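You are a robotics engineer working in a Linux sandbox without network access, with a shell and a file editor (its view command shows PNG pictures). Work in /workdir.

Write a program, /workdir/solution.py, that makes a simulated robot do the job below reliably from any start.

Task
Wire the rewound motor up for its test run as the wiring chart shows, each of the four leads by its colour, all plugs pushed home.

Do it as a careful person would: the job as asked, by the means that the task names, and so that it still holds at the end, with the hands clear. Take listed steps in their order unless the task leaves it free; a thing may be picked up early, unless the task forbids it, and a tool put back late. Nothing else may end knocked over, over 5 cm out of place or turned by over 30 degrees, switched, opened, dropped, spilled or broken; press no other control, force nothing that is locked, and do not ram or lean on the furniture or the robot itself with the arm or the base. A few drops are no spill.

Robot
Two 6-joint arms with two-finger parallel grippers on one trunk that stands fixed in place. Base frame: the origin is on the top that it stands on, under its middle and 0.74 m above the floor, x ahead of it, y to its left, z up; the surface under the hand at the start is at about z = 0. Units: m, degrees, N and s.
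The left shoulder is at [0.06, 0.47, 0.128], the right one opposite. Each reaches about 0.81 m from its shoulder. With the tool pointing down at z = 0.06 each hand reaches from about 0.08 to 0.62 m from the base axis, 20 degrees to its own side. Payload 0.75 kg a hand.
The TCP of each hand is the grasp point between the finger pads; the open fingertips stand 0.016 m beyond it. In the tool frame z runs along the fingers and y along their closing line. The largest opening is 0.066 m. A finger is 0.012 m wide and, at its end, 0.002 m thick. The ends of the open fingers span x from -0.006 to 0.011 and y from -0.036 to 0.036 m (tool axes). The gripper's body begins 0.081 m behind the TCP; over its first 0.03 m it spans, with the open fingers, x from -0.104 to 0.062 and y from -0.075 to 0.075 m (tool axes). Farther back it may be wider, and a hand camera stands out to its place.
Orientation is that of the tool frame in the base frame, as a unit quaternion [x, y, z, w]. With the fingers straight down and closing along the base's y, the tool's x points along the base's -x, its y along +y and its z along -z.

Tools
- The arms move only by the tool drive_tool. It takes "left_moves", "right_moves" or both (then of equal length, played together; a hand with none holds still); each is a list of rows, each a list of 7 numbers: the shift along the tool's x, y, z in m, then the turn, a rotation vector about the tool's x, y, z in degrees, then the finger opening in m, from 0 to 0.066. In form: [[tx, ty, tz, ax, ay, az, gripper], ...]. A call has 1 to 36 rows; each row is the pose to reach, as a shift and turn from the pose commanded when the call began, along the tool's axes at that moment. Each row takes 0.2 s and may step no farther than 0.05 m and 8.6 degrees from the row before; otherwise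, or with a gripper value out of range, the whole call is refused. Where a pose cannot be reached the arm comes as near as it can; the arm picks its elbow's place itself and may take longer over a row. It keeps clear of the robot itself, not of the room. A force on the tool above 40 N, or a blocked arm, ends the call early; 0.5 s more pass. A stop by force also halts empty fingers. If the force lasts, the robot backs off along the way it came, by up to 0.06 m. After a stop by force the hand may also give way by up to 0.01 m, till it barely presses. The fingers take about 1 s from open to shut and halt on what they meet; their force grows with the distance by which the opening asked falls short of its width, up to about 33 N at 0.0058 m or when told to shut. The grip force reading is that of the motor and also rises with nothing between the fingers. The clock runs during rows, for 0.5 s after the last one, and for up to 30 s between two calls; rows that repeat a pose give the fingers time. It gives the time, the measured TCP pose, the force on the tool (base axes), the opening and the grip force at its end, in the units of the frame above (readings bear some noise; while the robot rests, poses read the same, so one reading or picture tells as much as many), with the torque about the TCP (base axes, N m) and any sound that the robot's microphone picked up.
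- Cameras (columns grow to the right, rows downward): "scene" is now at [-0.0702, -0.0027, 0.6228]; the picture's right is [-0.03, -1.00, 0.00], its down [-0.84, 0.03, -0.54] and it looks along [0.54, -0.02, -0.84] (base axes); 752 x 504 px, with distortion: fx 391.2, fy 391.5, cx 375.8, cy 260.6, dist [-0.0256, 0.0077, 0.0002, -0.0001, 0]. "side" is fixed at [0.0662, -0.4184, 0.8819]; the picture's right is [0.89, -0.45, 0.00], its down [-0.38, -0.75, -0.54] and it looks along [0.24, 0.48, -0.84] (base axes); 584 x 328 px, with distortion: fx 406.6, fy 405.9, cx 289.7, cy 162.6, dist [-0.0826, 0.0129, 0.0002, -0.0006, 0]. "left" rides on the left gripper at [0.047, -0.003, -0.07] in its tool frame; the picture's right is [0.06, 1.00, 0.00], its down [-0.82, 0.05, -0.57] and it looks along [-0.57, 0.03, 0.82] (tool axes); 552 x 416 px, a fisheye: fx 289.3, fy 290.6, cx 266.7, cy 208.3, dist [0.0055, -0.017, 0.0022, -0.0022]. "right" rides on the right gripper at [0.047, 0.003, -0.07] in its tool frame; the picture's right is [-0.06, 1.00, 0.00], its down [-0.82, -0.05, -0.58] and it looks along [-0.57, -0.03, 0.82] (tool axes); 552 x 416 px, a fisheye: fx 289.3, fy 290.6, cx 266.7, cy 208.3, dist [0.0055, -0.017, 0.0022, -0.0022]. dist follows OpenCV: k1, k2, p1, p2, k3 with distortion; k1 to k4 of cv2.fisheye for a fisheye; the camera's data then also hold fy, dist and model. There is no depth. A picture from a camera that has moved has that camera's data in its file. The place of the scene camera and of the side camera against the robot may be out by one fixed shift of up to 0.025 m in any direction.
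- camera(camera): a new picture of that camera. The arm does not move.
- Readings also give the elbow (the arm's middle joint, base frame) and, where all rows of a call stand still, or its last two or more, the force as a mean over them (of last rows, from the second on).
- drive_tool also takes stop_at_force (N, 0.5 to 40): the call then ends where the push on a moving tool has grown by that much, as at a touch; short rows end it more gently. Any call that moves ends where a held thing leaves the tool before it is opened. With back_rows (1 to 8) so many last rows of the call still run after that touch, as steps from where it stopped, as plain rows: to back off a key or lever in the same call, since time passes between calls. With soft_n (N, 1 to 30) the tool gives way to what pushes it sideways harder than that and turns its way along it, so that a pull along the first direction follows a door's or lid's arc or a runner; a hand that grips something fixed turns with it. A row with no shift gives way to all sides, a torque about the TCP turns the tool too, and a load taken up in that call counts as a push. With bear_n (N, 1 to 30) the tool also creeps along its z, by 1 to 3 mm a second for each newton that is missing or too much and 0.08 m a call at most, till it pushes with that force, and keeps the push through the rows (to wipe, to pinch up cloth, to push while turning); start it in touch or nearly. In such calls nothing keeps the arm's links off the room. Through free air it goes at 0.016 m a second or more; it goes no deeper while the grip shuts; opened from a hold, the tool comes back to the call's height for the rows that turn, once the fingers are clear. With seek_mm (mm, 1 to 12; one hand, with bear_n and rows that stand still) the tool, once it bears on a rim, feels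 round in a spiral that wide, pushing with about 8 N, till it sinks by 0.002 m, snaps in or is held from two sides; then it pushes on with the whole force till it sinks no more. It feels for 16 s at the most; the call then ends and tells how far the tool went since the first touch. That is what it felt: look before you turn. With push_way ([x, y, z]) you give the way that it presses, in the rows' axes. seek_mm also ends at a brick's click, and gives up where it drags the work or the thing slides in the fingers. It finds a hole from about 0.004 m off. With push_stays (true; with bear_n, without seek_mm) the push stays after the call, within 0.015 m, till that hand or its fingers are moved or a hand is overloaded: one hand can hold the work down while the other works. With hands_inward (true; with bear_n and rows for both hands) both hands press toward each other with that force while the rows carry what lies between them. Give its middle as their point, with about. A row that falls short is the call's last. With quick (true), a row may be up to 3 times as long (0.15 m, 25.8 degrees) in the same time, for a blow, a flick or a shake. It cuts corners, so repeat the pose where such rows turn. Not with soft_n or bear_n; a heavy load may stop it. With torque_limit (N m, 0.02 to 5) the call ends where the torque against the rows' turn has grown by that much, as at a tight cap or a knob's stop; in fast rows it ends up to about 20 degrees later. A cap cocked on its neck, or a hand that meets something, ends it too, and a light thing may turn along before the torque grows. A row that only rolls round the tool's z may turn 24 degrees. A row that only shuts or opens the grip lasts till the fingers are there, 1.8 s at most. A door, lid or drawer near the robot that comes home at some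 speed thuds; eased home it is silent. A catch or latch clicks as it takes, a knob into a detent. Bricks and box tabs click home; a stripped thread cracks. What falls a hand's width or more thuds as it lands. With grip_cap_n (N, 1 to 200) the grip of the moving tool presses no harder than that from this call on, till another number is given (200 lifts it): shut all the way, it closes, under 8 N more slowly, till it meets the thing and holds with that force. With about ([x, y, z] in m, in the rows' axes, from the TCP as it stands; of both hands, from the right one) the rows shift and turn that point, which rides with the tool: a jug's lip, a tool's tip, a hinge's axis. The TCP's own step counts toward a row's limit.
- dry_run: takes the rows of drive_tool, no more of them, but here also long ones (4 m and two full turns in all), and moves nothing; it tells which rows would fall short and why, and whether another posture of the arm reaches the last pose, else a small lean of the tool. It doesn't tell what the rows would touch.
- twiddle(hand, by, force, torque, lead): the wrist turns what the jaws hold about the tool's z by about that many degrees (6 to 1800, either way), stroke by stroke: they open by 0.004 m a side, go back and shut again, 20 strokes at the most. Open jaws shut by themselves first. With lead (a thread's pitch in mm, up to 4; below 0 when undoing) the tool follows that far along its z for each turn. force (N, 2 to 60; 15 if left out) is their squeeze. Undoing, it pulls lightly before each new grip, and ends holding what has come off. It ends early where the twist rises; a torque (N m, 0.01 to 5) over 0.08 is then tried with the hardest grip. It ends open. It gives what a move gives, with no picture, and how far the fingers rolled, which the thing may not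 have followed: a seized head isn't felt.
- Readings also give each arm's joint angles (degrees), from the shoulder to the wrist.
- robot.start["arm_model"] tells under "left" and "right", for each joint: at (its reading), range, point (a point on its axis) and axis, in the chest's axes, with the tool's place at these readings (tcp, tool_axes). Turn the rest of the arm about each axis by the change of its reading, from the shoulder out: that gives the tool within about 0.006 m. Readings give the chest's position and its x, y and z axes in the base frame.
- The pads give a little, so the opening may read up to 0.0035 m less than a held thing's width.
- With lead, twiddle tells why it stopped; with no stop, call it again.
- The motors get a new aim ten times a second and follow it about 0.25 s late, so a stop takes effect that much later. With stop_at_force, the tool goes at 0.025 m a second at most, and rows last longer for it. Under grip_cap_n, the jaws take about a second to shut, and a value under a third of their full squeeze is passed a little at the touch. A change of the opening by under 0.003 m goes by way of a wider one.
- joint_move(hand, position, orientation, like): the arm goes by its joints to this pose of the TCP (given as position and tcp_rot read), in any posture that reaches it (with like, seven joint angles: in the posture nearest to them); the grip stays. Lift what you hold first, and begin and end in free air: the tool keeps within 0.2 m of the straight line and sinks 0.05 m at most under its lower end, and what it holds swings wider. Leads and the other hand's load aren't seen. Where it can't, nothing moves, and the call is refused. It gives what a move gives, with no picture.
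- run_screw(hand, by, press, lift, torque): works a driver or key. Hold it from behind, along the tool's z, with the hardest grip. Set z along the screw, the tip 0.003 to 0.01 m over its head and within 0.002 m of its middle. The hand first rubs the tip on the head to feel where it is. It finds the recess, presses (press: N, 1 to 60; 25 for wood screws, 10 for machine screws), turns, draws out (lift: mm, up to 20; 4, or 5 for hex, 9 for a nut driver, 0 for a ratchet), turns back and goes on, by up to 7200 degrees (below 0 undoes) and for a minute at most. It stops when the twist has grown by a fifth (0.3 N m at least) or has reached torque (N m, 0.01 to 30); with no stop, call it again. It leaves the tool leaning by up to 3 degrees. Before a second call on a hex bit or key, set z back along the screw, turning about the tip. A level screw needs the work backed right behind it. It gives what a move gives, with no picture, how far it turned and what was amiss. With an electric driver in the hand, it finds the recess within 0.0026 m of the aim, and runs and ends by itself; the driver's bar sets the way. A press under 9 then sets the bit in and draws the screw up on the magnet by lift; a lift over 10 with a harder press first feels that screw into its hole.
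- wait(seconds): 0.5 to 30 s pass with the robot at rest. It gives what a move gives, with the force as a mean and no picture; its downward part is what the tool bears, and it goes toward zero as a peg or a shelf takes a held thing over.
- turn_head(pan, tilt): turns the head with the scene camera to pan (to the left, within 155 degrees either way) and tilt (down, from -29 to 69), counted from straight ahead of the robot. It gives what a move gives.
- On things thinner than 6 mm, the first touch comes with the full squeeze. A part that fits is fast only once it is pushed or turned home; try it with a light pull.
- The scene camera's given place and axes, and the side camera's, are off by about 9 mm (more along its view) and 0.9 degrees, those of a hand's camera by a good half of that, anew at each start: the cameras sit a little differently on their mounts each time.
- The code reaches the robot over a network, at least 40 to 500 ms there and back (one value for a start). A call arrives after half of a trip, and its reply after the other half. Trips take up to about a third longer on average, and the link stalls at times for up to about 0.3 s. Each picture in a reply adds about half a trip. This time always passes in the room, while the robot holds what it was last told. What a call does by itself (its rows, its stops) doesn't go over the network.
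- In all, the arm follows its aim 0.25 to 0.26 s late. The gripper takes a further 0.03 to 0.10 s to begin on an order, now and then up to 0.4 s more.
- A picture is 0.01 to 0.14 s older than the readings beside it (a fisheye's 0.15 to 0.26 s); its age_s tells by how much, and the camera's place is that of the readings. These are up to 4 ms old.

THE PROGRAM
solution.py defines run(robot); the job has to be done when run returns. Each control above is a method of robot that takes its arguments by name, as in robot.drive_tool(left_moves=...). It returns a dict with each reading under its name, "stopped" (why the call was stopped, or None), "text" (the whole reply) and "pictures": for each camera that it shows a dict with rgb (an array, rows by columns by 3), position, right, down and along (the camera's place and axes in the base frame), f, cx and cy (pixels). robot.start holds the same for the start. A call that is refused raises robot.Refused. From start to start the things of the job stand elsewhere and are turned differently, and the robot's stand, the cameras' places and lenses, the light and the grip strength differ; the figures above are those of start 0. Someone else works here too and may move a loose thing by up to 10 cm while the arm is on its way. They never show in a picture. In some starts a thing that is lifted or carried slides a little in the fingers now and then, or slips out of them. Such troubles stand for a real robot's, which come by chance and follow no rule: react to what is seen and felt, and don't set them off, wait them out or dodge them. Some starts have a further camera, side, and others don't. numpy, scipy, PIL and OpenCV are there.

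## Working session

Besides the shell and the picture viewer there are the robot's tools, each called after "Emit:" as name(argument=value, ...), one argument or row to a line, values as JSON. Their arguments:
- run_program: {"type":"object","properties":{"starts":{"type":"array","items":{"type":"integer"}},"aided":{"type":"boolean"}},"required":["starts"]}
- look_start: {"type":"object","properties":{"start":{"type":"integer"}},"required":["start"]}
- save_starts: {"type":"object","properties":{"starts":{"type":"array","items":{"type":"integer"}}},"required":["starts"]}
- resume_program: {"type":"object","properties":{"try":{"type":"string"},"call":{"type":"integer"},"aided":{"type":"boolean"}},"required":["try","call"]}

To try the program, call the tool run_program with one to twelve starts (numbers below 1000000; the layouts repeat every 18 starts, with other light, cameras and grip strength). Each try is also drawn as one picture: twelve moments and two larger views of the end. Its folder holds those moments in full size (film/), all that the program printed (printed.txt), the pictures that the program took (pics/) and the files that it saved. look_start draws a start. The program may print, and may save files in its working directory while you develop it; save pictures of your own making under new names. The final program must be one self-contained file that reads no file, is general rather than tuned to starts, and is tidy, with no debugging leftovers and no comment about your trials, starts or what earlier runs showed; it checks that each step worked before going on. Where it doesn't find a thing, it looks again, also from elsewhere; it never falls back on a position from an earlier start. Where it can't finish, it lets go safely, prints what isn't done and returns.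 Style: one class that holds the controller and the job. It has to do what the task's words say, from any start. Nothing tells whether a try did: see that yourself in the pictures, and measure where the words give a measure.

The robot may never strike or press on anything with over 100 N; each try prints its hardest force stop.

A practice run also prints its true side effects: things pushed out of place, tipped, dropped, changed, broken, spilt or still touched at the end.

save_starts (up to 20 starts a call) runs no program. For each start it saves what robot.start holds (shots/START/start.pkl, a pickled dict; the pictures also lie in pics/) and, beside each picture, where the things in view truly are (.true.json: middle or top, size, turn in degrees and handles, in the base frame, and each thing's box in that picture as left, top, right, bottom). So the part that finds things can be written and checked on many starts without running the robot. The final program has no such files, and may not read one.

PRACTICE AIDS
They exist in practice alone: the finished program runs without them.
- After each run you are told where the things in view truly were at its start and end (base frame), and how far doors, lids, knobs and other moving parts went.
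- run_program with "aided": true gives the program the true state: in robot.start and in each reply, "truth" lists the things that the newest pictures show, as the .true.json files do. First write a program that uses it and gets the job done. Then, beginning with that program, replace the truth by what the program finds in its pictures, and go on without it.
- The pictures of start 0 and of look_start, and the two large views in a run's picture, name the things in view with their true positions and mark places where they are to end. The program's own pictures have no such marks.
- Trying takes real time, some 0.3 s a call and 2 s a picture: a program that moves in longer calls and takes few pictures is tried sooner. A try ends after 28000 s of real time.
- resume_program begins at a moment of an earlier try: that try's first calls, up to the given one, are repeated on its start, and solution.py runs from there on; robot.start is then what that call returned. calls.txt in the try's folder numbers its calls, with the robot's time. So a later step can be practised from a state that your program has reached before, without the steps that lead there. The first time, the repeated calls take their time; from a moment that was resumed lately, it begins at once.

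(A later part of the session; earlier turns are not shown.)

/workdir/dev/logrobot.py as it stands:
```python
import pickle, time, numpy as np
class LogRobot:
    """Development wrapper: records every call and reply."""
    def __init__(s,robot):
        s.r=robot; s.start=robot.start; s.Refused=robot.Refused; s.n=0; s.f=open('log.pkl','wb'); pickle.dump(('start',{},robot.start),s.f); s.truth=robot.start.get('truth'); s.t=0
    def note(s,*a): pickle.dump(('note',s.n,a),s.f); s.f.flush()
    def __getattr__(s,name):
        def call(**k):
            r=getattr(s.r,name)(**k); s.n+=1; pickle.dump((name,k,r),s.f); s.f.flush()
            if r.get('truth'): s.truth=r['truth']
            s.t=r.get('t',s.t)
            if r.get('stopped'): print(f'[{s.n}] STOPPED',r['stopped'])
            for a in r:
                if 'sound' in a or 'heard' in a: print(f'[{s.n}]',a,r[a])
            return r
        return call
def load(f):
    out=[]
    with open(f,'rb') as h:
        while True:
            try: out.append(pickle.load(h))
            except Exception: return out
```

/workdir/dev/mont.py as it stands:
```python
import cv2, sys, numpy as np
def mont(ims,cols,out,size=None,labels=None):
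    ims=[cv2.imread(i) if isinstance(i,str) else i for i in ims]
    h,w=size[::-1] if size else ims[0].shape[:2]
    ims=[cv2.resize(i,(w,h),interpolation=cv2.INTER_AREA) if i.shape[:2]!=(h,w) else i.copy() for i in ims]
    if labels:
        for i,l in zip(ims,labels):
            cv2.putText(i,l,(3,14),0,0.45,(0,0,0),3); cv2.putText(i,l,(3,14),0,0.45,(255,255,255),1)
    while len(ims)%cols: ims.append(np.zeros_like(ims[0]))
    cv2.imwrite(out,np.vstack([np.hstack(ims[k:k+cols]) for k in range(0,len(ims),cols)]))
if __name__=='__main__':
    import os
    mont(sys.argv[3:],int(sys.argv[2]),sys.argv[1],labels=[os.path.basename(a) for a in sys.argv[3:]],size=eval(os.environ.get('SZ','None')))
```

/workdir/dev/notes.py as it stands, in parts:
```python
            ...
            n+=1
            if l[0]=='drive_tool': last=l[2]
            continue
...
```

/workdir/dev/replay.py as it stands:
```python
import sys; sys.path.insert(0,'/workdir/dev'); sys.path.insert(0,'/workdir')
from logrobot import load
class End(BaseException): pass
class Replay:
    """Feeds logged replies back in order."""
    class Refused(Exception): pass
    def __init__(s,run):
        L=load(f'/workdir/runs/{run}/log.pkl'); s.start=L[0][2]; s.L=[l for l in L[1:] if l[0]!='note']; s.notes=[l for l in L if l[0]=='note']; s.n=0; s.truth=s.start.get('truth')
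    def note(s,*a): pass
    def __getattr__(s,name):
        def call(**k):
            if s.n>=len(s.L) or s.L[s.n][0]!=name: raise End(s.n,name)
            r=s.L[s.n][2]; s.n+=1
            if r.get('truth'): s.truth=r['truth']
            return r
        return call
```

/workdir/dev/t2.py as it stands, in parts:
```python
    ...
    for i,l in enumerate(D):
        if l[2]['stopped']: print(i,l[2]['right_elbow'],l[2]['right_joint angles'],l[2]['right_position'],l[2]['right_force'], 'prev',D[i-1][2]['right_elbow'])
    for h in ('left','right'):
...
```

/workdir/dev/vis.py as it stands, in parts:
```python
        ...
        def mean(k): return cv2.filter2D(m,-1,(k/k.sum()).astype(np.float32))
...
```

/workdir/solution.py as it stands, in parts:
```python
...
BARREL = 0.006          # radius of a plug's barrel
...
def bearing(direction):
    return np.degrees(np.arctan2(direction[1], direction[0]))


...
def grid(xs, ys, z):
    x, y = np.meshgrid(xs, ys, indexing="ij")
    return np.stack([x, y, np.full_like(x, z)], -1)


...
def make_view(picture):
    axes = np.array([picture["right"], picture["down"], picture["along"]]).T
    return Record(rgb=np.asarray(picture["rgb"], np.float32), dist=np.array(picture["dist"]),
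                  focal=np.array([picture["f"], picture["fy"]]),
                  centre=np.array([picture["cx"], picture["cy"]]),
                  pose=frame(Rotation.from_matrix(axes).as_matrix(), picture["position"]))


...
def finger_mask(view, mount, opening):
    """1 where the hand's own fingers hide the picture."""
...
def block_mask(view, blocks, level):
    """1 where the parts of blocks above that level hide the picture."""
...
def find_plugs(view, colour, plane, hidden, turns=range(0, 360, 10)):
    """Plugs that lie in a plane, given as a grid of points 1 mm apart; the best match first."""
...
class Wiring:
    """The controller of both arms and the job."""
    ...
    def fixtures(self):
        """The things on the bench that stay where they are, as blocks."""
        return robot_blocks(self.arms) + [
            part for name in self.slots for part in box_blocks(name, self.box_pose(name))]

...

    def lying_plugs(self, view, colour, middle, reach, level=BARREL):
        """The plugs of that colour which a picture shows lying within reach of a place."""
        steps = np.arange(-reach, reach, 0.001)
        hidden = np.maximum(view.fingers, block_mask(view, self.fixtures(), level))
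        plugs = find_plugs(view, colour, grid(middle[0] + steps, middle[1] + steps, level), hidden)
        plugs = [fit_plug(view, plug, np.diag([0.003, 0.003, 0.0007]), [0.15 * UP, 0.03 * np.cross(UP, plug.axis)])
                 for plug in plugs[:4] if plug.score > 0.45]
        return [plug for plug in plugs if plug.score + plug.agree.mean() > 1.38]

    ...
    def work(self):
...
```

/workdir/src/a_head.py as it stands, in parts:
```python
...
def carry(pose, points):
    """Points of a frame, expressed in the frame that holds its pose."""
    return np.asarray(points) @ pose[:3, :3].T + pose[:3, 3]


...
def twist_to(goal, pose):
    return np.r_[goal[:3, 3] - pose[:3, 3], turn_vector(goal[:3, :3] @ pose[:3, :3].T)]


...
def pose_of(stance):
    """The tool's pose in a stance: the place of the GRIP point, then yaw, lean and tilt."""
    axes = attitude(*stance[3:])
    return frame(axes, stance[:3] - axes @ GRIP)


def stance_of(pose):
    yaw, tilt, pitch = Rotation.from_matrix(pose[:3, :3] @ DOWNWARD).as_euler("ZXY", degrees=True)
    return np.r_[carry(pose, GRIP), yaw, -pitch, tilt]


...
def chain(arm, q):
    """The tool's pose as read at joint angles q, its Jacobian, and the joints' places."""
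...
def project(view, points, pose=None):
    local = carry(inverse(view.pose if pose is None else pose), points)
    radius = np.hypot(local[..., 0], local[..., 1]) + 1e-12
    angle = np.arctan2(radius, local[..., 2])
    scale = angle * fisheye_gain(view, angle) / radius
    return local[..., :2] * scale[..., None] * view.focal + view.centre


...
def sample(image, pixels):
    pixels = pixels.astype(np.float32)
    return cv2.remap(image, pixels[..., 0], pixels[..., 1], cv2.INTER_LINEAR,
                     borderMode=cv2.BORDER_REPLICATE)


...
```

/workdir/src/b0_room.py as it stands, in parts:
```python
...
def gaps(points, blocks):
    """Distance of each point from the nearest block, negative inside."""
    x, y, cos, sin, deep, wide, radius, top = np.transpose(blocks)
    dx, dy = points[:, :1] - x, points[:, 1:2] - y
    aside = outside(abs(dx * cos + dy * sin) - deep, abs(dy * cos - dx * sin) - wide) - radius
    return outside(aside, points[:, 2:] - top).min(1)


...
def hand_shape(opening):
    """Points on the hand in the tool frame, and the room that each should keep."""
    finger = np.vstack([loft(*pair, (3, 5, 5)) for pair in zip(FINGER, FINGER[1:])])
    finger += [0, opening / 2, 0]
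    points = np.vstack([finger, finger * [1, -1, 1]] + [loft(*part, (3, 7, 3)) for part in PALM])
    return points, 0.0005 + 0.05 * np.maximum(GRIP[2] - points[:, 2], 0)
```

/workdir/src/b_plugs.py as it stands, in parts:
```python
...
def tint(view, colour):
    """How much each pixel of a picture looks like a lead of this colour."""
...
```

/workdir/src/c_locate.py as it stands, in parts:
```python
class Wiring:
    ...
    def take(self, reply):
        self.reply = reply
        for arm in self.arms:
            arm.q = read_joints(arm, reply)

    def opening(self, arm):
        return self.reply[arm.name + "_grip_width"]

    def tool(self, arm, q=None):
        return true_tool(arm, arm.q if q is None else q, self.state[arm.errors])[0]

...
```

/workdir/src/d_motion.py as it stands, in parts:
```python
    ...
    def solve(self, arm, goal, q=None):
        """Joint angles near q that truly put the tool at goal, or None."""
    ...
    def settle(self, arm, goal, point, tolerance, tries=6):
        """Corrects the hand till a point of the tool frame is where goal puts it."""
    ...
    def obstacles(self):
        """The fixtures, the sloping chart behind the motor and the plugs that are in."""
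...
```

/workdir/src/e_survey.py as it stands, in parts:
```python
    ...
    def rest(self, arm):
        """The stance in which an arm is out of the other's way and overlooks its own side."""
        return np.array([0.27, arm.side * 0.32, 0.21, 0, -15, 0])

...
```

```bash
cd /workdir && cat > dev/pics.py <<'EOF'
import sys; sys.path.insert(0,'/workdir/dev')
from logrobot import load
from mont import mont
import numpy as np, os
def calls(run): return [l for l in load(f'/workdir/runs/{run}/log.pkl') if l[0]!='note']
if __name__=='__main__':
    ims=[];lab=[]
    for a in sys.argv[3:]:
        if '_' in a: L=calls(a); run=a; continue
        n=int(a)
        while L[n][0]!='camera': n-=1
        p=list(L[n][2]['pictures'].values())[0]; ims.append(np.ascontiguousarray(np.asarray(p['rgb'])[...,::-1])); lab.append(f'{run} {n}')
    mont(ims,int(sys.argv[2]),sys.argv[1],labels=lab,size=eval(os.environ.get('SZ','None')))
EOF
python3 dev/pics.py v/a.png 3 009_start5 31 33 35 41 82 86 009_start19 60 62 146
```

```text
(no output)
```

View /workdir/v/a.png

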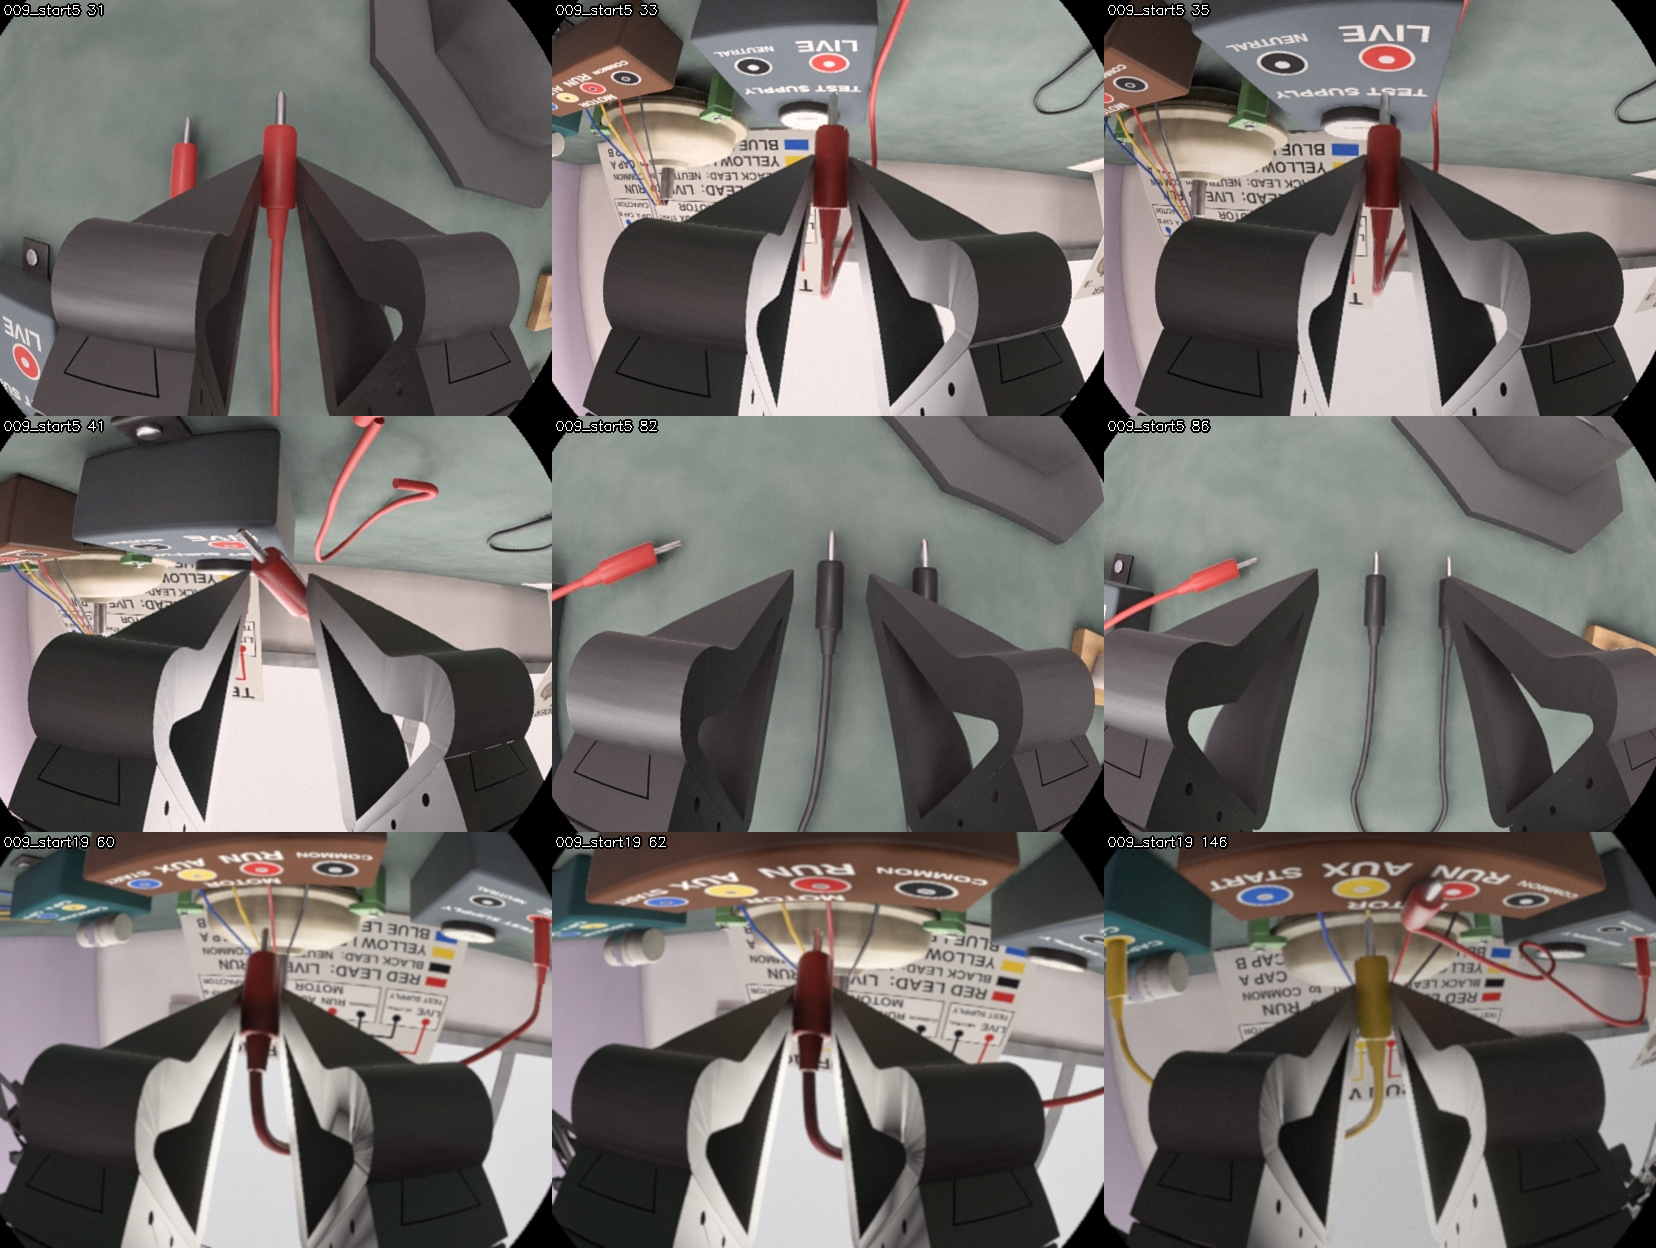

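```bash
cd /workdir && ls runs/009_start5 && cat > dev/logrobot.py <<'EOF'
import pickle, time, copy, numpy as np
from types import SimpleNamespace as Record
class LogRobot:
    """Development wrapper: records every call and reply."""
    def __init__(s,robot,file='log.pkl'):
        s.r=robot; s.start=robot.start; s.Refused=robot.Refused; s.n=0; s.f=open(file,'wb'); pickle.dump(('start',{},robot.start),s.f); s.truth=robot.start.get('truth'); s.t=0
    def note(s,*a): pickle.dump(('note',s.n,a),s.f); s.f.flush()
    def __getattr__(s,name):
        def call(**k):
            r=getattr(s.r,name)(**k); s.n+=1; pickle.dump((name,k,r),s.f); s.f.flush()
            if r.get('truth'): s.truth=r['truth']
            s.t=r.get('t',s.t)
            return r
        return call
def slim(x):
    if isinstance(x,Record) and hasattr(x,'rgb'): return Record(**{k:v for k,v in vars(x).items() if k not in('rgb','fingers')})
    if isinstance(x,Record) and hasattr(x,'limits'): return x.name
    if isinstance(x,Record): return Record(**{k:slim(v) for k,v in vars(x).items()})
    if isinstance(x,(tuple,list)): return type(x)(slim(v) for v in x)
    return x
def traced(w,names):
    seen=[0]
    def snap():
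        d={k:v for k,v in vars(w).items() if k not in('robot','lids','reply') and not callable(v)}
        d['reply']={k:v for k,v in w.reply.items() if k not in('pictures','truth','text')}
        if len(w.lids)!=seen[0]: seen[0]=len(w.lids); w.robot.note('lids',w.lids)
        return pickle.dumps(d)
    def wrap(name):
        f=getattr(w,name)
        def g(*a,**k):
            n0=w.robot.n; before=snap(); t=time.process_time(); r=f(*a,**k)
            w.robot.note('trace',Record(name=name,n0=n0,n=w.robot.n,args=slim(a),kw=k,out=slim(r),before=before,after=snap(),cpu=time.process_time()-t)); return r
        setattr(w,name,g)
    for n in names:
        if hasattr(w,n): wrap(n)
def load(f):
    out=[]
    with open(f,'rb') as h:
        while True:
            try: out.append(pickle.load(h))
            except Exception: return out
EOF
cat > dev/retrace.py <<'EOF'
from replay import *
from logrobot import *
from solution import *
import os
for run in sys.argv[1:]:
    r=LogRobot(Replay(run),f'/workdir/runs/{run}/log2.pkl'); w=Wiring(r)
    traced(w,'look lying_plugs held_plug standing_plug plan_grasp travel settle pick plug_in push'.split()); t=time.time(); w.work(); print(r.n,time.time()-t)
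    os.rename(f'/workdir/runs/{run}/log2.pkl',f'/workdir/runs/{run}/log.pkl')
EOF
cat > dev/rl.py <<'EOF'
import sys; sys.path.insert(0,'/workdir/dev'); sys.path.insert(0,'/workdir')
from logrobot import load
from solution import *
from mont import mont
import pickle,glob,os,time
np.set_printoptions(precision=1,suppress=True,linewidth=220)
def P(p): return f"{p.place*1e3} y{bearing(-p.axis):.0f} d{np.degrees(np.arcsin(-p.axis[2])):.0f} s{p.score:.2f} a{getattr(p,'agree',np.zeros(1)).mean():.2f}" if p else 'None'
def H(p): return f"{p.place*1e3} l{np.degrees(np.arctan2(p.axis[0],p.axis[2])):.1f} a{getattr(p,'agree',np.zeros(1))[-11:].sum():.0f}" if p else 'None'
def S(s): return f"{np.r_[s[:3]*1e3,s[3:]]}"
class Log:
    def __init__(s,run):
        s.run=run; L=load(f'/workdir/runs/{run}/log.pkl'); s.calls=[l for l in L if l[0]!='note']
        s.notes=[l for l in L if l[0]=='note']; s.tr=[l[2][1] for l in s.notes if l[2][0]=='trace']
        s.lids=([{}]+[l[2][1] for l in s.notes if l[2][0]=='lids'])[-1]
    def find(s,name,n=None): return [t for t in s.tr if t.name==name and (n is None or t.n==n)]
    def w(s,t,after=False):
        w=Wiring(Record(start=s.calls[0][2],note=lambda*a:None)); vars(w).update(pickle.loads(t.after if after else t.before)); w.lids=s.lids; return w
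    def arm(s,w,name): return w.arms[name=='right']
    def view(s,n):
        t=[t for t in s.tr if t.name=='look' and t.n<=n][-1]; w=s.w(t,True); arm=s.arm(w,t.args[0])
        v=make_view(s.calls[t.n][2]['pictures'][arm.name]); vars(v).update(vars(t.out)); v.fingers=finger_mask(v,arm.mount,v.opening); return w,arm,v
    def truth(s,n,colour):
        while not s.calls[n][2].get('truth'): n-=1
        return [t for t in s.calls[n][2]['truth'] if colour+' test plug' in str(t.get('name',t))]
def runs(pre): return sorted((os.path.basename(p) for p in glob.glob(f'/workdir/runs/{pre}*')),key=lambda r:(r[:3],int(r.split('start')[1].split('_')[0])))
def bgr(v): return np.ascontiguousarray(np.clip(v.rgb,0,255).astype(np.uint8)[...,::-1])
EOF
cd dev && python3 retrace.py 009_start5 009_start19 && cat > t19.py <<'EOF'
from rl import *
for run,ns in (('009_start5',(82,86,92)),('009_start19',(74,80))):
  g=Log(run)
  for n in ns:
    w,arm,v=g.view(n); t=g.find('lying_plugs',n)[0]; _,colour,mid,reach=t.args
    steps=np.arange(-reach,reach,.001); hidden=np.maximum(v.fingers,block_mask(v,w.fixtures(),BARREL))
    ps=find_plugs(v,colour,grid(mid[0]+steps,mid[1]+steps,BARREL),hidden)
    print(n,[P(p) for p in ps])
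print(g.truth(80,'black'))
EOF
python3 t19.py
```

```text
calls.txt
film
film.png
log.pkl
pics
printed.txt
solution.py
223 22.134080410003662
215 19.000315189361572
82 ['[234.1 382.8   6. ] y10 d-0 s0.50 a0.00']
86 ['[229.9 380.7   6. ] y10 d-0 s0.67 a0.00', '[241.2 381.2   6. ] y-180 d-0 s0.36 a0.00']
92 ['[234.6 383.    6. ] y10 d-0 s0.46 a0.00']
74 ['[229.4 246.    6. ] y150 d-0 s0.48 a0.00', '[275.2 247.6   6. ] y-160 d-0 s0.28 a0.00']
80 ['[229.  245.8   6. ] y-10 d-0 s0.46 a0.00', '[240.1 243.4   6. ] y150 d-0 s0.36 a0.00', '[215.  251.1   6. ] y-10 d-0 s0.29 a0.00']
[{'name': 'black test plug', 'centre': [0.218, 0.247, 0.006], 'size': [0.012, 0.012, 0.052], 'yaw': -104.0, 'tilt': 90, 'foot_top_z': [0.0, 0.012]}, {'name': 'black test plug', 'centre': [0.209, 0.206, 0.006], 'size': [0.012, 0.012, 0.052], 'yaw': -105.0, 'tilt': 90, 'foot_top_z': [0.0, 0.012]}]
```

```bash
cd /workdir/dev && cat > t19.py <<'EOF'
from rl import *
ims=[]
for run,ns in (('009_start5',(82,86)),('009_start19',(74,))):
  g=Log(run)
  for n in ns:
    w,arm,v=g.view(n); t=g.find('lying_plugs',n)[0]; _,colour,mid,reach=t.args
    reach=.055
    steps=np.arange(-reach,reach,.001); hidden=np.maximum(v.fingers,block_mask(v,w.fixtures(),BARREL))
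    px=project(v,grid(mid[0]+steps,mid[1]+steps,BARREL)); f=sample(tint(v,colour),px); h=sample(hidden,px)
    a=sample(bgr(v),px); b=np.clip((f-np.median(f))*200+60,0,255).astype(np.uint8); b=np.dstack([b]*3); c=a.copy(); c[h>.5]=(0,0,255)
    ims+=[cv2.resize(x,(330,330),interpolation=cv2.INTER_NEAREST) for x in (a,b,c)]
mont(ims,3,'../v/a.png')
EOF
python3 t19.py
```

```text
(no output)
```

View /workdir/v/a.png

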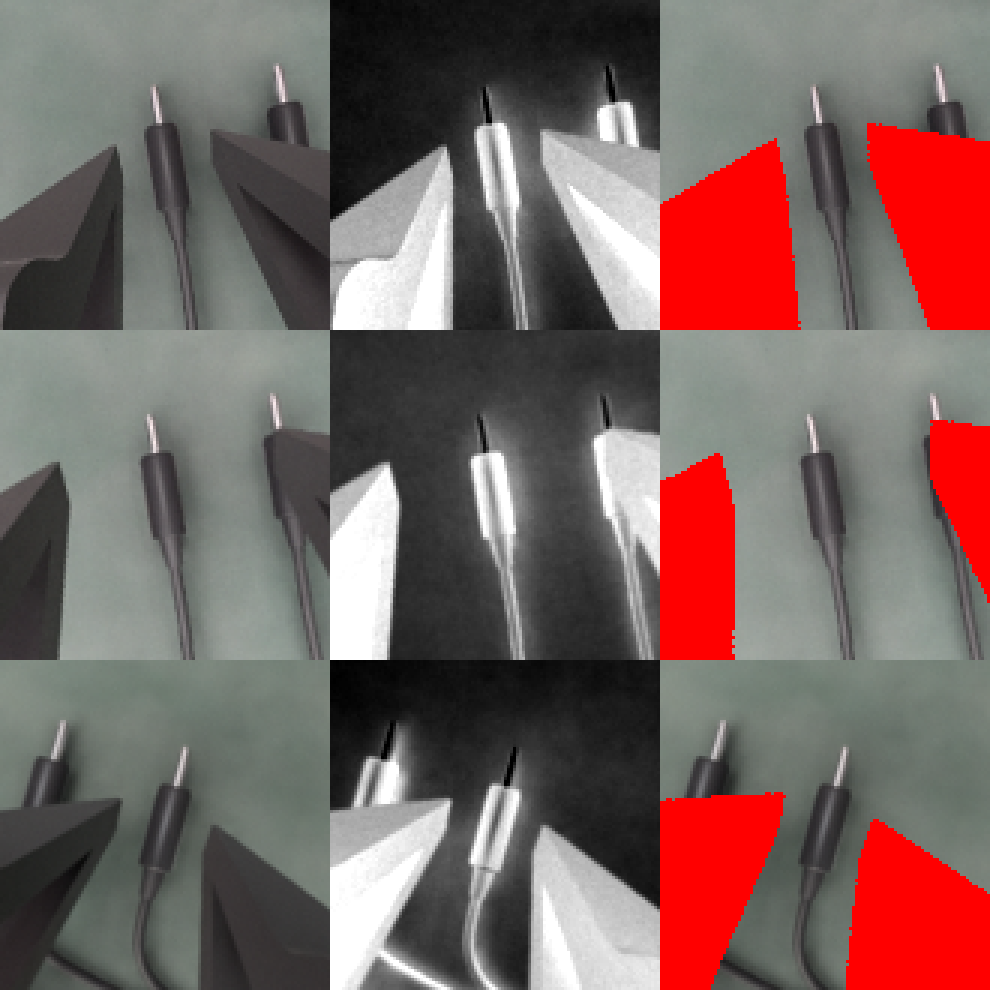

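```bash
cd /workdir/dev && cat > t20.py <<'EOF'
from rl import *
def why(w,arm,q,opening):
    blocks=w.obstacles(); pose=w.tool(arm,q); elbow,wrist=chain(arm,q)[2][[2,4]]; shape,room=hand_shape(round(opening,3)); hand=carry(pose,shape)
    G=np.array([gaps(hand,[b])-room for b in blocks]); i,j=np.unravel_index(G.argmin(),G.shape)
    return f"hand {G.min()*1e3:.0f} blk{np.array(blocks[i])[[0,1,7]]*1e3} pt{shape[j]*1e3} bench {((hand[:,2]-room)[shape[:,2]<-.02].min()-.004)*1e3:.0f} fore {(gaps(np.linspace(elbow,wrist,12),blocks).min()-.04)*1e3:.0f} elb {(arm.side*(arm.points[0,1]-elbow[1])+.035)*1e3:.0f} q{np.degrees(q).round()}"
def reach(w,arm,stance):
    q=w.solve(arm,pose_of(w.rest(arm)),arm.zero)
    for part in np.linspace(w.rest(arm),stance,5)[1:]:
        p=q; q=w.solve(arm,pose_of(part),q)
        if q is None: print('  unreachable after',np.degrees(p)); return None
    return q
if __name__=='__main__':
  for run in ('009_start5','009_start19'):
    g=Log(run)
    for t in g.find('travel'):
        if not t.out:
            w=g.w(t); arm=g.arm(w,t.args[0][0]) if t.args else None
            if arm: print(run,t.n,arm.name,S(stance_of(w.tool(arm))),'->',S(t.args[0][1]),arm.grip,why(w,arm,arm.q,arm.grip))
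  print(np.degrees(arm.limits).T if arm else '')
  g=Log('009_start5')
  for n in (121,171,145):
    t=g.find('plan_grasp',n)[0]; w=g.w(t); arm=g.arm(w,t.args[0]); p=t.args[1]
    for lean in (35,25):
        q=reach(w,arm,np.r_[p.place,bearing(-p.axis),-lean,0])
        if q is not None: print(n,lean,why(w,arm,q,.026))
  g=Log('009_start19')
  for n in range(173,184):
    c=g.calls[n]
    if c[0]=='drive_tool': print(n,c[2]['right_position'],c[2]['right_joint angles'],c[2]['right_force'],c[2]['stopped'],len(c[1]['right_moves']))
EOF
python3 t20.py
```

```text
121 35 hand -32 blk[ 720.7 -725.6   60. ] pt[-104.  -24.  -96.] bench 20 fore 77 elb 42 q[  3.  15. 124.  19.  70.  27.]
121 25 hand -8 blk[ 720.7 -725.6   60. ] pt[-14.5 -69.  -50.5] bench 25 fore 82 elb 47 q[  7.   8. 128.  16.  62.  32.]
171 35 hand -4 blk[ 299.1 -134.6   40. ] pt[-10.8  60.  -24.5] bench 20 fore 69 elb 154 q[ 43.  23. 109.  14.  78.  22.]
171 25 hand -0 blk[ 299.1 -134.6   40. ] pt[-10.8  60.  -24.5] bench 25 fore 90 elb 138 q[ 46.  17. 115.  11.  69.  24.]
145 35 hand -12 blk[ 300.2 -134.2   40. ] pt[-104.   16.  -96.] bench 20 fore 65 elb 169 q[ 47.  26. 105. -13.  82. -12.]
145 25 hand -12 blk[ 331.7 -134.7   73. ] pt[-104.   24.  -96.] bench 25 fore 88 elb 144 q[ 45.  19. 111. -11.  72. -14.]
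174 [0.2511, -0.2004, 0.1446] [86.7, -4.3, 0.0, 134.2, -69.9, 69.2, 135.5] [0.9, 0.4, 1.7] None 19
176 [0.2811, -0.1965, 0.1096] [79.7, 0.1, 0.0, 137.9, -80.3, 59.0, 140.0] [-1.0, 0.9, 2.6] None 6
178 [0.2714, -0.1904, 0.0907] [80.9, 1.9, 0.0, 139.5, -82.6, 56.1, 143.2] [-0.5, 0.7, 2.3] None 3
179 [0.2694, -0.1917, 0.0849] [80.6, 2.0, 0.0, 140.3, -82.9, 54.6, 143.5] [-1.5, 1.0, 2.5] None 1
180 [0.2681, -0.1945, 0.0812] [80.6, 2.0, 0.0, 140.8, -82.5, 54.0, 142.5] [-0.6, 1.1, -0.1] None 1
181 [0.2684, -0.1965, 0.0778] [80.2, 1.9, 0.0, 141.2, -82.8, 53.2, 142.4] [0.9, 3.4, -2.4] None 1
182 [0.2753, -0.1907, 0.0944] [80.1, 1.6, 0.0, 139.0, -82.3, 56.0, 141.7] [0.2, -0.1, -4.7] None 1
183 [0.274, -0.1902, 0.0563] [81.4, 10.6, 0.0, 140.5, -89.6, 58.0, 157.6] [-1.8, -1.0, 2.8] stopped in row 6 (right hand): it sank and bears again, or is held from two sides; the commanded pose is now the measured one 6
```

```bash
cd /workdir/dev && cat > t21.py <<'EOF'
from t20 import *
for run,n in (('009_start5',220),('009_start19',54)):
    g=Log(run); w,arm,v=g.view(n); w.take(g.calls[n][2]); print(S(stance_of(w.tool(arm))),w.opening(arm),why(w,arm,arm.q,w.opening(arm)))
    shape,room=hand_shape(round(w.opening(arm),3)); h=carry(w.tool(arm),shape); G=gaps(h,w.obstacles()); print(' lowest',h[:,2].min()*1e3,'gap',G.min()*1e3,shape[G.argmin()]*1e3)
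    for k in range(n-5,n+3):
        c=g.calls[k]
        if c[0]=='drive_tool': print('  ',k,c[2][arm.name+'_position'],c[2][arm.name+'_force'],c[2][arm.name+'_torque'],c[2][arm.name+'_grip_width'])
print(np.degrees(arm.limits).T)
g=Log('009_start5'); ims=[]
for n in (214,24,22):
    w,arm,v=g.view(n); im=bgr(v); shape,_=hand_shape(round(v.opening,3)); im=cv2.resize(im,None,fx=1.4,fy=1.4)
    for p,s in zip(project(v,shape,arm.mount),shape):
        if s[2]>-.04 and s[0]>0.008: cv2.circle(im,tuple((p*1.4).round().astype(int)),2,(0,255,0),-1)
    ims.append(im)
mont(ims[:2],2,'../v/a.png')
EOF
python3 t21.py
```

```text
[ 226.9 -189.5   14.3   13.6  -14.8   21. ] 0.0168 hand 3 blk[ 299.6 -134.5   40. ] pt[ -8.   16.2 -11. ] bench 16 fore 105 elb 115 q[ 45.  11. 123.  29.  53.   7.]
 lowest 5.968954030188302 gap 4.459823532901447 [ -8.   16.2 -11. ]
   215 [0.2375, -0.1898, 0.0279] [0.1, 0.3, 3.0] [-0.08, 0.09, 0.06] 0.026
   216 [0.2374, -0.1888, 0.0225] [-2.9, -3.5, 11.7] [0.15, 0.01, 0.06] 0.0258
   217 [0.236, -0.1869, 0.022] [-3.9, -1.3, 11.0] [0.19, -0.27, 0.03] 0.0168
   218 [0.236, -0.187, 0.0219] [-14.0, -11.5, 19.4] [0.51, -0.45, -0.04] 0.0166
   219 [0.236, -0.187, 0.0218] [-12.6, -10.7, 23.0] [0.53, -0.48, -0.01] 0.0168
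   220 [0.2359, -0.187, 0.0218] [-9.0, -9.3, 25.3] [0.49, -0.36, 0.07] 0.0168
   221 [0.2354, -0.1862, 0.0221] [-6.2, -5.6, 21.4] [0.03, 0.4, 0.15] 0.0
   222 [0.2393, -0.1964, 0.0187] [-8.2, -24.7, 24.4] [1.02, -0.37, -0.07] 0.0227
[288.1 215.7   9.3 -66.7 -19.8 -20.3] 0.0165 hand -0 blk[286.2 162.1  85. ] pt[-16.2 -50.5 -62.8] bench 10 fore 114 elb 157 q[ 40.  27.  98.  14.  84. -29.]
 lowest 0.8971875657191424 gap 3.9743395742868475 [-16.2 -50.5 -62.8]
   49 [0.2909, 0.211, 0.0389] [3.3, -2.3, 0.7] [0.03, 0.16, -0.01] 0.026
   50 [0.2912, 0.21, 0.0329] [1.5, 0.2, 6.1] [-0.11, 0.1, -0.06] 0.026
   51 [0.2909, 0.2107, 0.0304] [0.9, -1.0, 2.9] [0.08, 0.09, -0.05] 0.0161
   52 [0.2908, 0.2109, 0.0289] [-7.8, 8.1, 7.7] [-0.2, 0.05, -0.22] 0.0165
   53 [0.291, 0.211, 0.0287] [-2.6, 4.2, 10.9] [-0.29, 0.15, -0.11] 0.0165
   54 [0.291, 0.2111, 0.0287] [-5.8, 7.6, 9.5] [-0.44, -0.16, -0.15] 0.0165
   55 [0.2906, 0.211, 0.0285] [-6.3, 8.8, 9.5] [-0.5, -0.14, -0.09] 0.0103
   56 [0.2912, 0.2115, 0.0567] [-0.2, 0.0, -4.1] [-0.09, -0.06, 0.04] 0.0103
[[-175. -104.    2. -175. -105. -175.]
 [ 175.   70.  178.  175.  126.  175.]]
```

View /workdir/v/a.png

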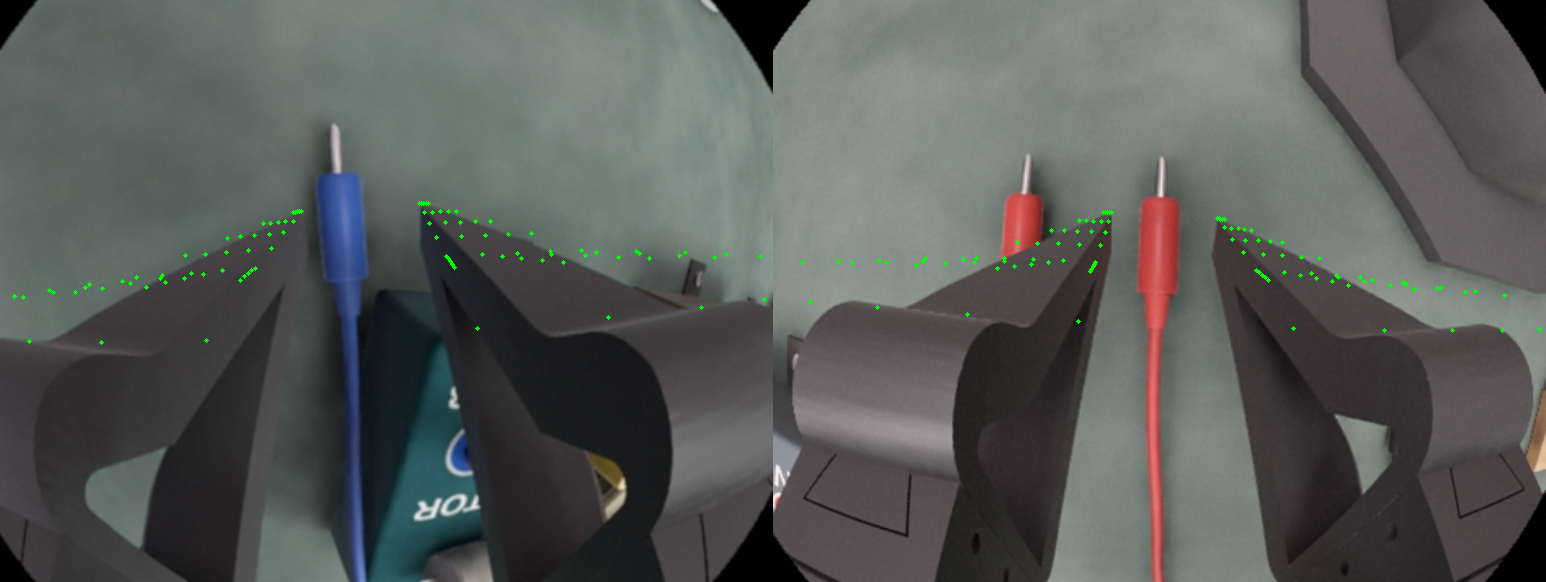

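```bash
cd /workdir/dev && cat > t22.py <<'EOF'
from rl import *
g=Log('009_start19')
for n in range(178,183):
    c=g.calls[n]; print(n,np.array(c[1]['right_moves'][-1])*[1e3,1e3,1e3,1,1,1,1],[x for x in c[2]['text'].split('\n') if not x.startswith(('left_','right_','chest','head'))])
for run in runs('00'):
    try: L=load(f'/workdir/runs/{run}/log.pkl')
    except: continue
    Q=np.array([l[2][a+'_joint angles'] for l in L if l[0]=='drive_tool' for a in('left','right')])
    if len(Q): print(run,Q[:,3].max(),end='; ')
print()
for run in runs('009'):
  g=Log(run)
  for t in g.find('held_plug'):
    w=g.w(t); arm=g.arm(w,t.args[0]); h=t.out
    if not h: continue
    T=w.tool(arm); c=carry(T,h.place+.002*h.axis); ax=T[:3,:3]@h.axis
    tr=min(g.truth(t.n,h.colour),key=lambda x:np.linalg.norm(x['centre']-c))
    print(t.n,H(h),(c-tr['centre'])*1e3,f"tilt {np.degrees(np.arccos(-ax[2])):.0f} b{bearing(ax):.0f}",'true',tr['tilt'],tr['yaw']-90)
EOF
python3 t22.py
```

```text
178 [22.4  5.9 -0.2 -3.   2.3 -1.6  0. ] ['t: 259.0', "right joints allow a turn about the tool's z of: [30.0, -310.0]"]
179 [ 4.5 -3.6  1.4 -0.1  1.2 -0.2  0. ] ['t: 259.9', "right joints allow a turn about the tool's z of: [30.0, -310.0]"]
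180 [ 0.9 -2.1 -0.5 -0.1  0.6 -0.5  0. ] ['t: 260.8', "right joints allow a turn about the tool's z of: [30.0, -310.0]"]
181 [-1.5 -0.7 -0.7 -0.1  0.2  0.1  0. ] ['t: 261.7', "right joints allow a turn about the tool's z of: [30.0, -310.0]"]
182 [-22.4   9.4  -4.4   0.3  -2.9   2.4   0. ] ['t: 262.7', "right joints allow a turn about the tool's z of: [30.0, -310.0]"]
006_start5 138.7; 006_start17 140.1; 007_start5 138.7; 008_start19 119.5; 008_start20 123.2; 008_start21 121.3; 008_start22 125.8; 008_start25 122.0; 008_start26 127.9; 008_start29 129.0; 008_start32 122.4; 009_start5 151.2; 009_start19 142.3; 
31 [ 4.5 -0.  13.7] l53.2 a11 [ 5.8 -3.   1.1] tilt 88 b-175 true 90 -174.0
33 [ 4.   0.  14.9] l54.0 a10 [ 4.  -4.  -0.6] tilt 1 b170 true 2 -184.0
35 [ 3.9  0.1 15.5] l60.6 a10 [ 3.1 -4.2 -0.3] tilt 6 b173 true 1 -184.0
60 [ 1.5 -0.1 12.6] l43.2 a9 [ 3.7 -3.4 -1.5] tilt 78 b-113 true 78 -146.0
62 [ 1.   0.2 14.7] l39.8 a10 [ 3.  -1.8 -2.5] tilt 8 b-60 true 6 -260.0
64 [ 0.4  0.2 15.5] l44.1 a11 [ 3.3 -3.5 -1.5] tilt 4 b-150 true 3 -260.0
105 [ 4.5 -0.1 11.9] l53.6 a11 [ 6.2 -3.   0.3] tilt 88 b-171 true 90 -169.0
107 [ 3.8  0.1 13.6] l59.2 a11 [ 1.6 -1.5 -0.8] tilt 6 b-166 true 3 -184.0
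109 [ 3.8  0.  13.6] l55.6 a11 [ 1.4 -3.9  0.4] tilt 4 b-17 true 4 -185.0
132 [ 2.6 -0.  14.1] l68.7 a11 [-6.8 -4.1 -1.8] tilt 89 b143 true 90 -217.0
134 [ 2.  -0.1 15.3] l70.2 a8 [ 1.3 -4.6 -0.7] tilt 2 b147 true 4 -169.0
136 [ 2.5 -0.1 14.4] l72.4 a9 [-1.1 -3.9  0.5] tilt 2 b-167 true 3 -169.0
156 [ 2.8 -0.1 14.3] l73.4 a9 [-7.  -1.8 -2.8] tilt 88 b-117 true 90 -116.0
159 [ 2.8 -0.1 14.4] l73.3 a6 [ 0.5 -5.8 -0.6] tilt 1 b128 true 1 -86.0
161 [ 2.5 -0.1 14.9] l72.4 a8 [-1.1 -2.8  0.9] tilt 1 b51 true 2 -86.0
183 [ 3.2 -0.1 12.7] l70.1 a11 [-7.  -2.2 -1.8] tilt 90 b-164 true 91 -163.0
186 [ 2.8 -0.  13.8] l69.5 a9 [-1.2 -4.8 -0.4] tilt 2 b59 true 1 -175.0
188 [ 3.2 -0.1 13. ] l72.1 a11 [-4.3 -4.1  1.3] tilt 2 b179 true 1 -174.0
31 [ 4.  -0.  14.6] l54.1 a11 [ 2.1  0.  -1.8] tilt 89 b158 true 91 -201.0
34 [ 3.4  0.  16.3] l51.7 a10 [ 3.3  1.8 -0.5] tilt 3 b-6 true 1 -187.0
36 [ 3.3  0.  16.5] l56.7 a9 [ 1.8  1.1 -0.7] tilt 5 b175 true 4 -186.0
60 [ 4.9 -0.1 17.2] l70.3 a6 [ 8.6 -0.2 -1.3] tilt 1 b155 true 35 -130.0
62 [ 4.4  0.2 17.4] l67.0 a9 [ 9.5 -0.2 -0.7] tilt 3 b-19 true 35 -130.0
118 [ 3.9  0.1 13. ] l52.5 a11 [-3.   0.8  0.9] tilt 88 b169 true 91 -191.0
120 [ 2.8 -0.1 14.9] l54.9 a11 [ 1.1  1.7 -0.1] tilt 2 b178 true 2 -176.0
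122 [ 2.8 -0.2 15.1] l55.2 a11 [ 1.5  1.1 -0.6] tilt 0 b-180 true 0 -175.0
141 [ 3.5 -0.1 13.7] l66.0 a9 [-2.8  1.2 -2.4] tilt 86 b-129 true 87 -124.0
144 [ 2.8 -0.  15.1] l62.6 a10 [ 3.7 -0.4  0. ] tilt 3 b18 true 1 -114.0
146 [ 2.9 -0.2 14.9] l64.4 a10 [ 4.   1.1 -0.3] tilt 1 b179 true 4 -114.0
173 [ 4.5  0.  10.9] l52.9 a11 [-0.9  1.8  1.1] tilt 86 b163 true 88 -196.0
175 [ 3.8 -0.2 12.4] l55.5 a10 [-1.1 -0.  -0.4] tilt 6 b17 true 6 -181.0
177 [ 3.4 -0.2 13.5] l57.1 a9 [ 0.4 -0.1 -1. ] tilt 4 b14 true 6 -176.0
201 [ 5.6 -0.1 12.8] l63.9 a11 [-0.8  1.5 -0.4] tilt 89 b165 true 90 -194.0
203 [ 5.  -0.1 14.3] l64.5 a10 [ 2.1  0.5 -0.9] tilt 1 b105 true 1 -144.0
205 [ 4.6 -0.1 15.1] l64.0 a10 [ 3.   0.7 -0.7] tilt 1 b62 true 1 -144.0
```

```bash
cd /workdir/dev && cat > t23.py <<'EOF'
from rl import *
np.set_printoptions(precision=2)
g=Log('009_start19')
t=g.find('settle',182)[0]; w=g.w(t); arm=g.arm(w,'right')
class R:
    n=t.n0
    def drive_tool(s,**k): s.n+=1; return g.calls[s.n][2]
w.robot=R(); d=w.drive
def drive(m,**k):
    q0=arm.q; miss=carry(t.args[1],t.args[2])-carry(w.tool(arm),t.args[2]); print('miss',miss*1e3,np.degrees(twist_to(t.args[1],w.tool(arm))[3:]),'step',np.degrees(m[1][0]-q0),'\n   droop',np.degrees(arm.droop),'slack',np.degrees(arm.slack)); r=d(m,**k); print('   moved',np.degrees(arm.q-q0),'order-q',np.degrees(arm.order-arm.q)); return r
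w.drive=drive
w.settle(arm,*t.args[1:])
EOF
python3 t23.py
```

```text
miss [-4.53 -5.55 -8.2 ] [-1.07  2.44  1.28] step [-0.49 -0.73  1.35  0.66 -2.37 -1.36] 
   droop [-4.42 -5.7  -1.14 -2.33 -1.87 -7.24] slack [0.18 0.06 1.43 0.06 1.43 0.06]
   moved [-0.23  0.02  0.76 -0.29 -1.48  0.33] order-q [-4.86 -6.51  0.88 -1.32 -4.2  -8.99]
miss [-2.   -4.37 -2.17] [-0.97  1.34  0.56] step [-0.35 -0.81  0.68  0.78 -1.06 -1.62] 
   droop [-4.55 -6.07 -0.85 -1.86 -2.32 -8.09] slack [0.22 0.17 1.43 0.2  1.43 0.31]
   moved [-0.06 -0.03  0.5   0.37 -0.54 -0.98] order-q [-5.05 -7.03  0.76 -1.24 -4.27 -9.03]
miss [-0.16 -1.02  1.63] [0.12 0.73 0.07] step [-0.35 -0.83  0.13  0.54 -0.6  -0.87] 
   droop [-4.69 -6.47 -0.76 -1.65 -2.58 -8.4 ] slack [0.26 0.29 1.43 0.26 1.43 0.41]
   moved [-0.41 -0.02  0.5  -0.29 -0.87 -0.13] order-q [-4.89 -7.57  0.3  -0.56 -3.74 -9.55]
miss [0.03 1.09 5.  ] [ 0.49  0.18 -0.34] step [ 0.   -0.9  -0.31  0.79  0.13 -0.77] 
   droop [-4.66 -6.87 -0.94 -1.24 -2.44 -8.77] slack [0.25 0.41 1.38 0.38 1.39 0.52]
   moved [-0.08 -0.37 -2.26  0.49  2.81 -0.7 ] order-q [-4.58 -7.81 -0.37 -0.56 -3.74 -9.36]
```

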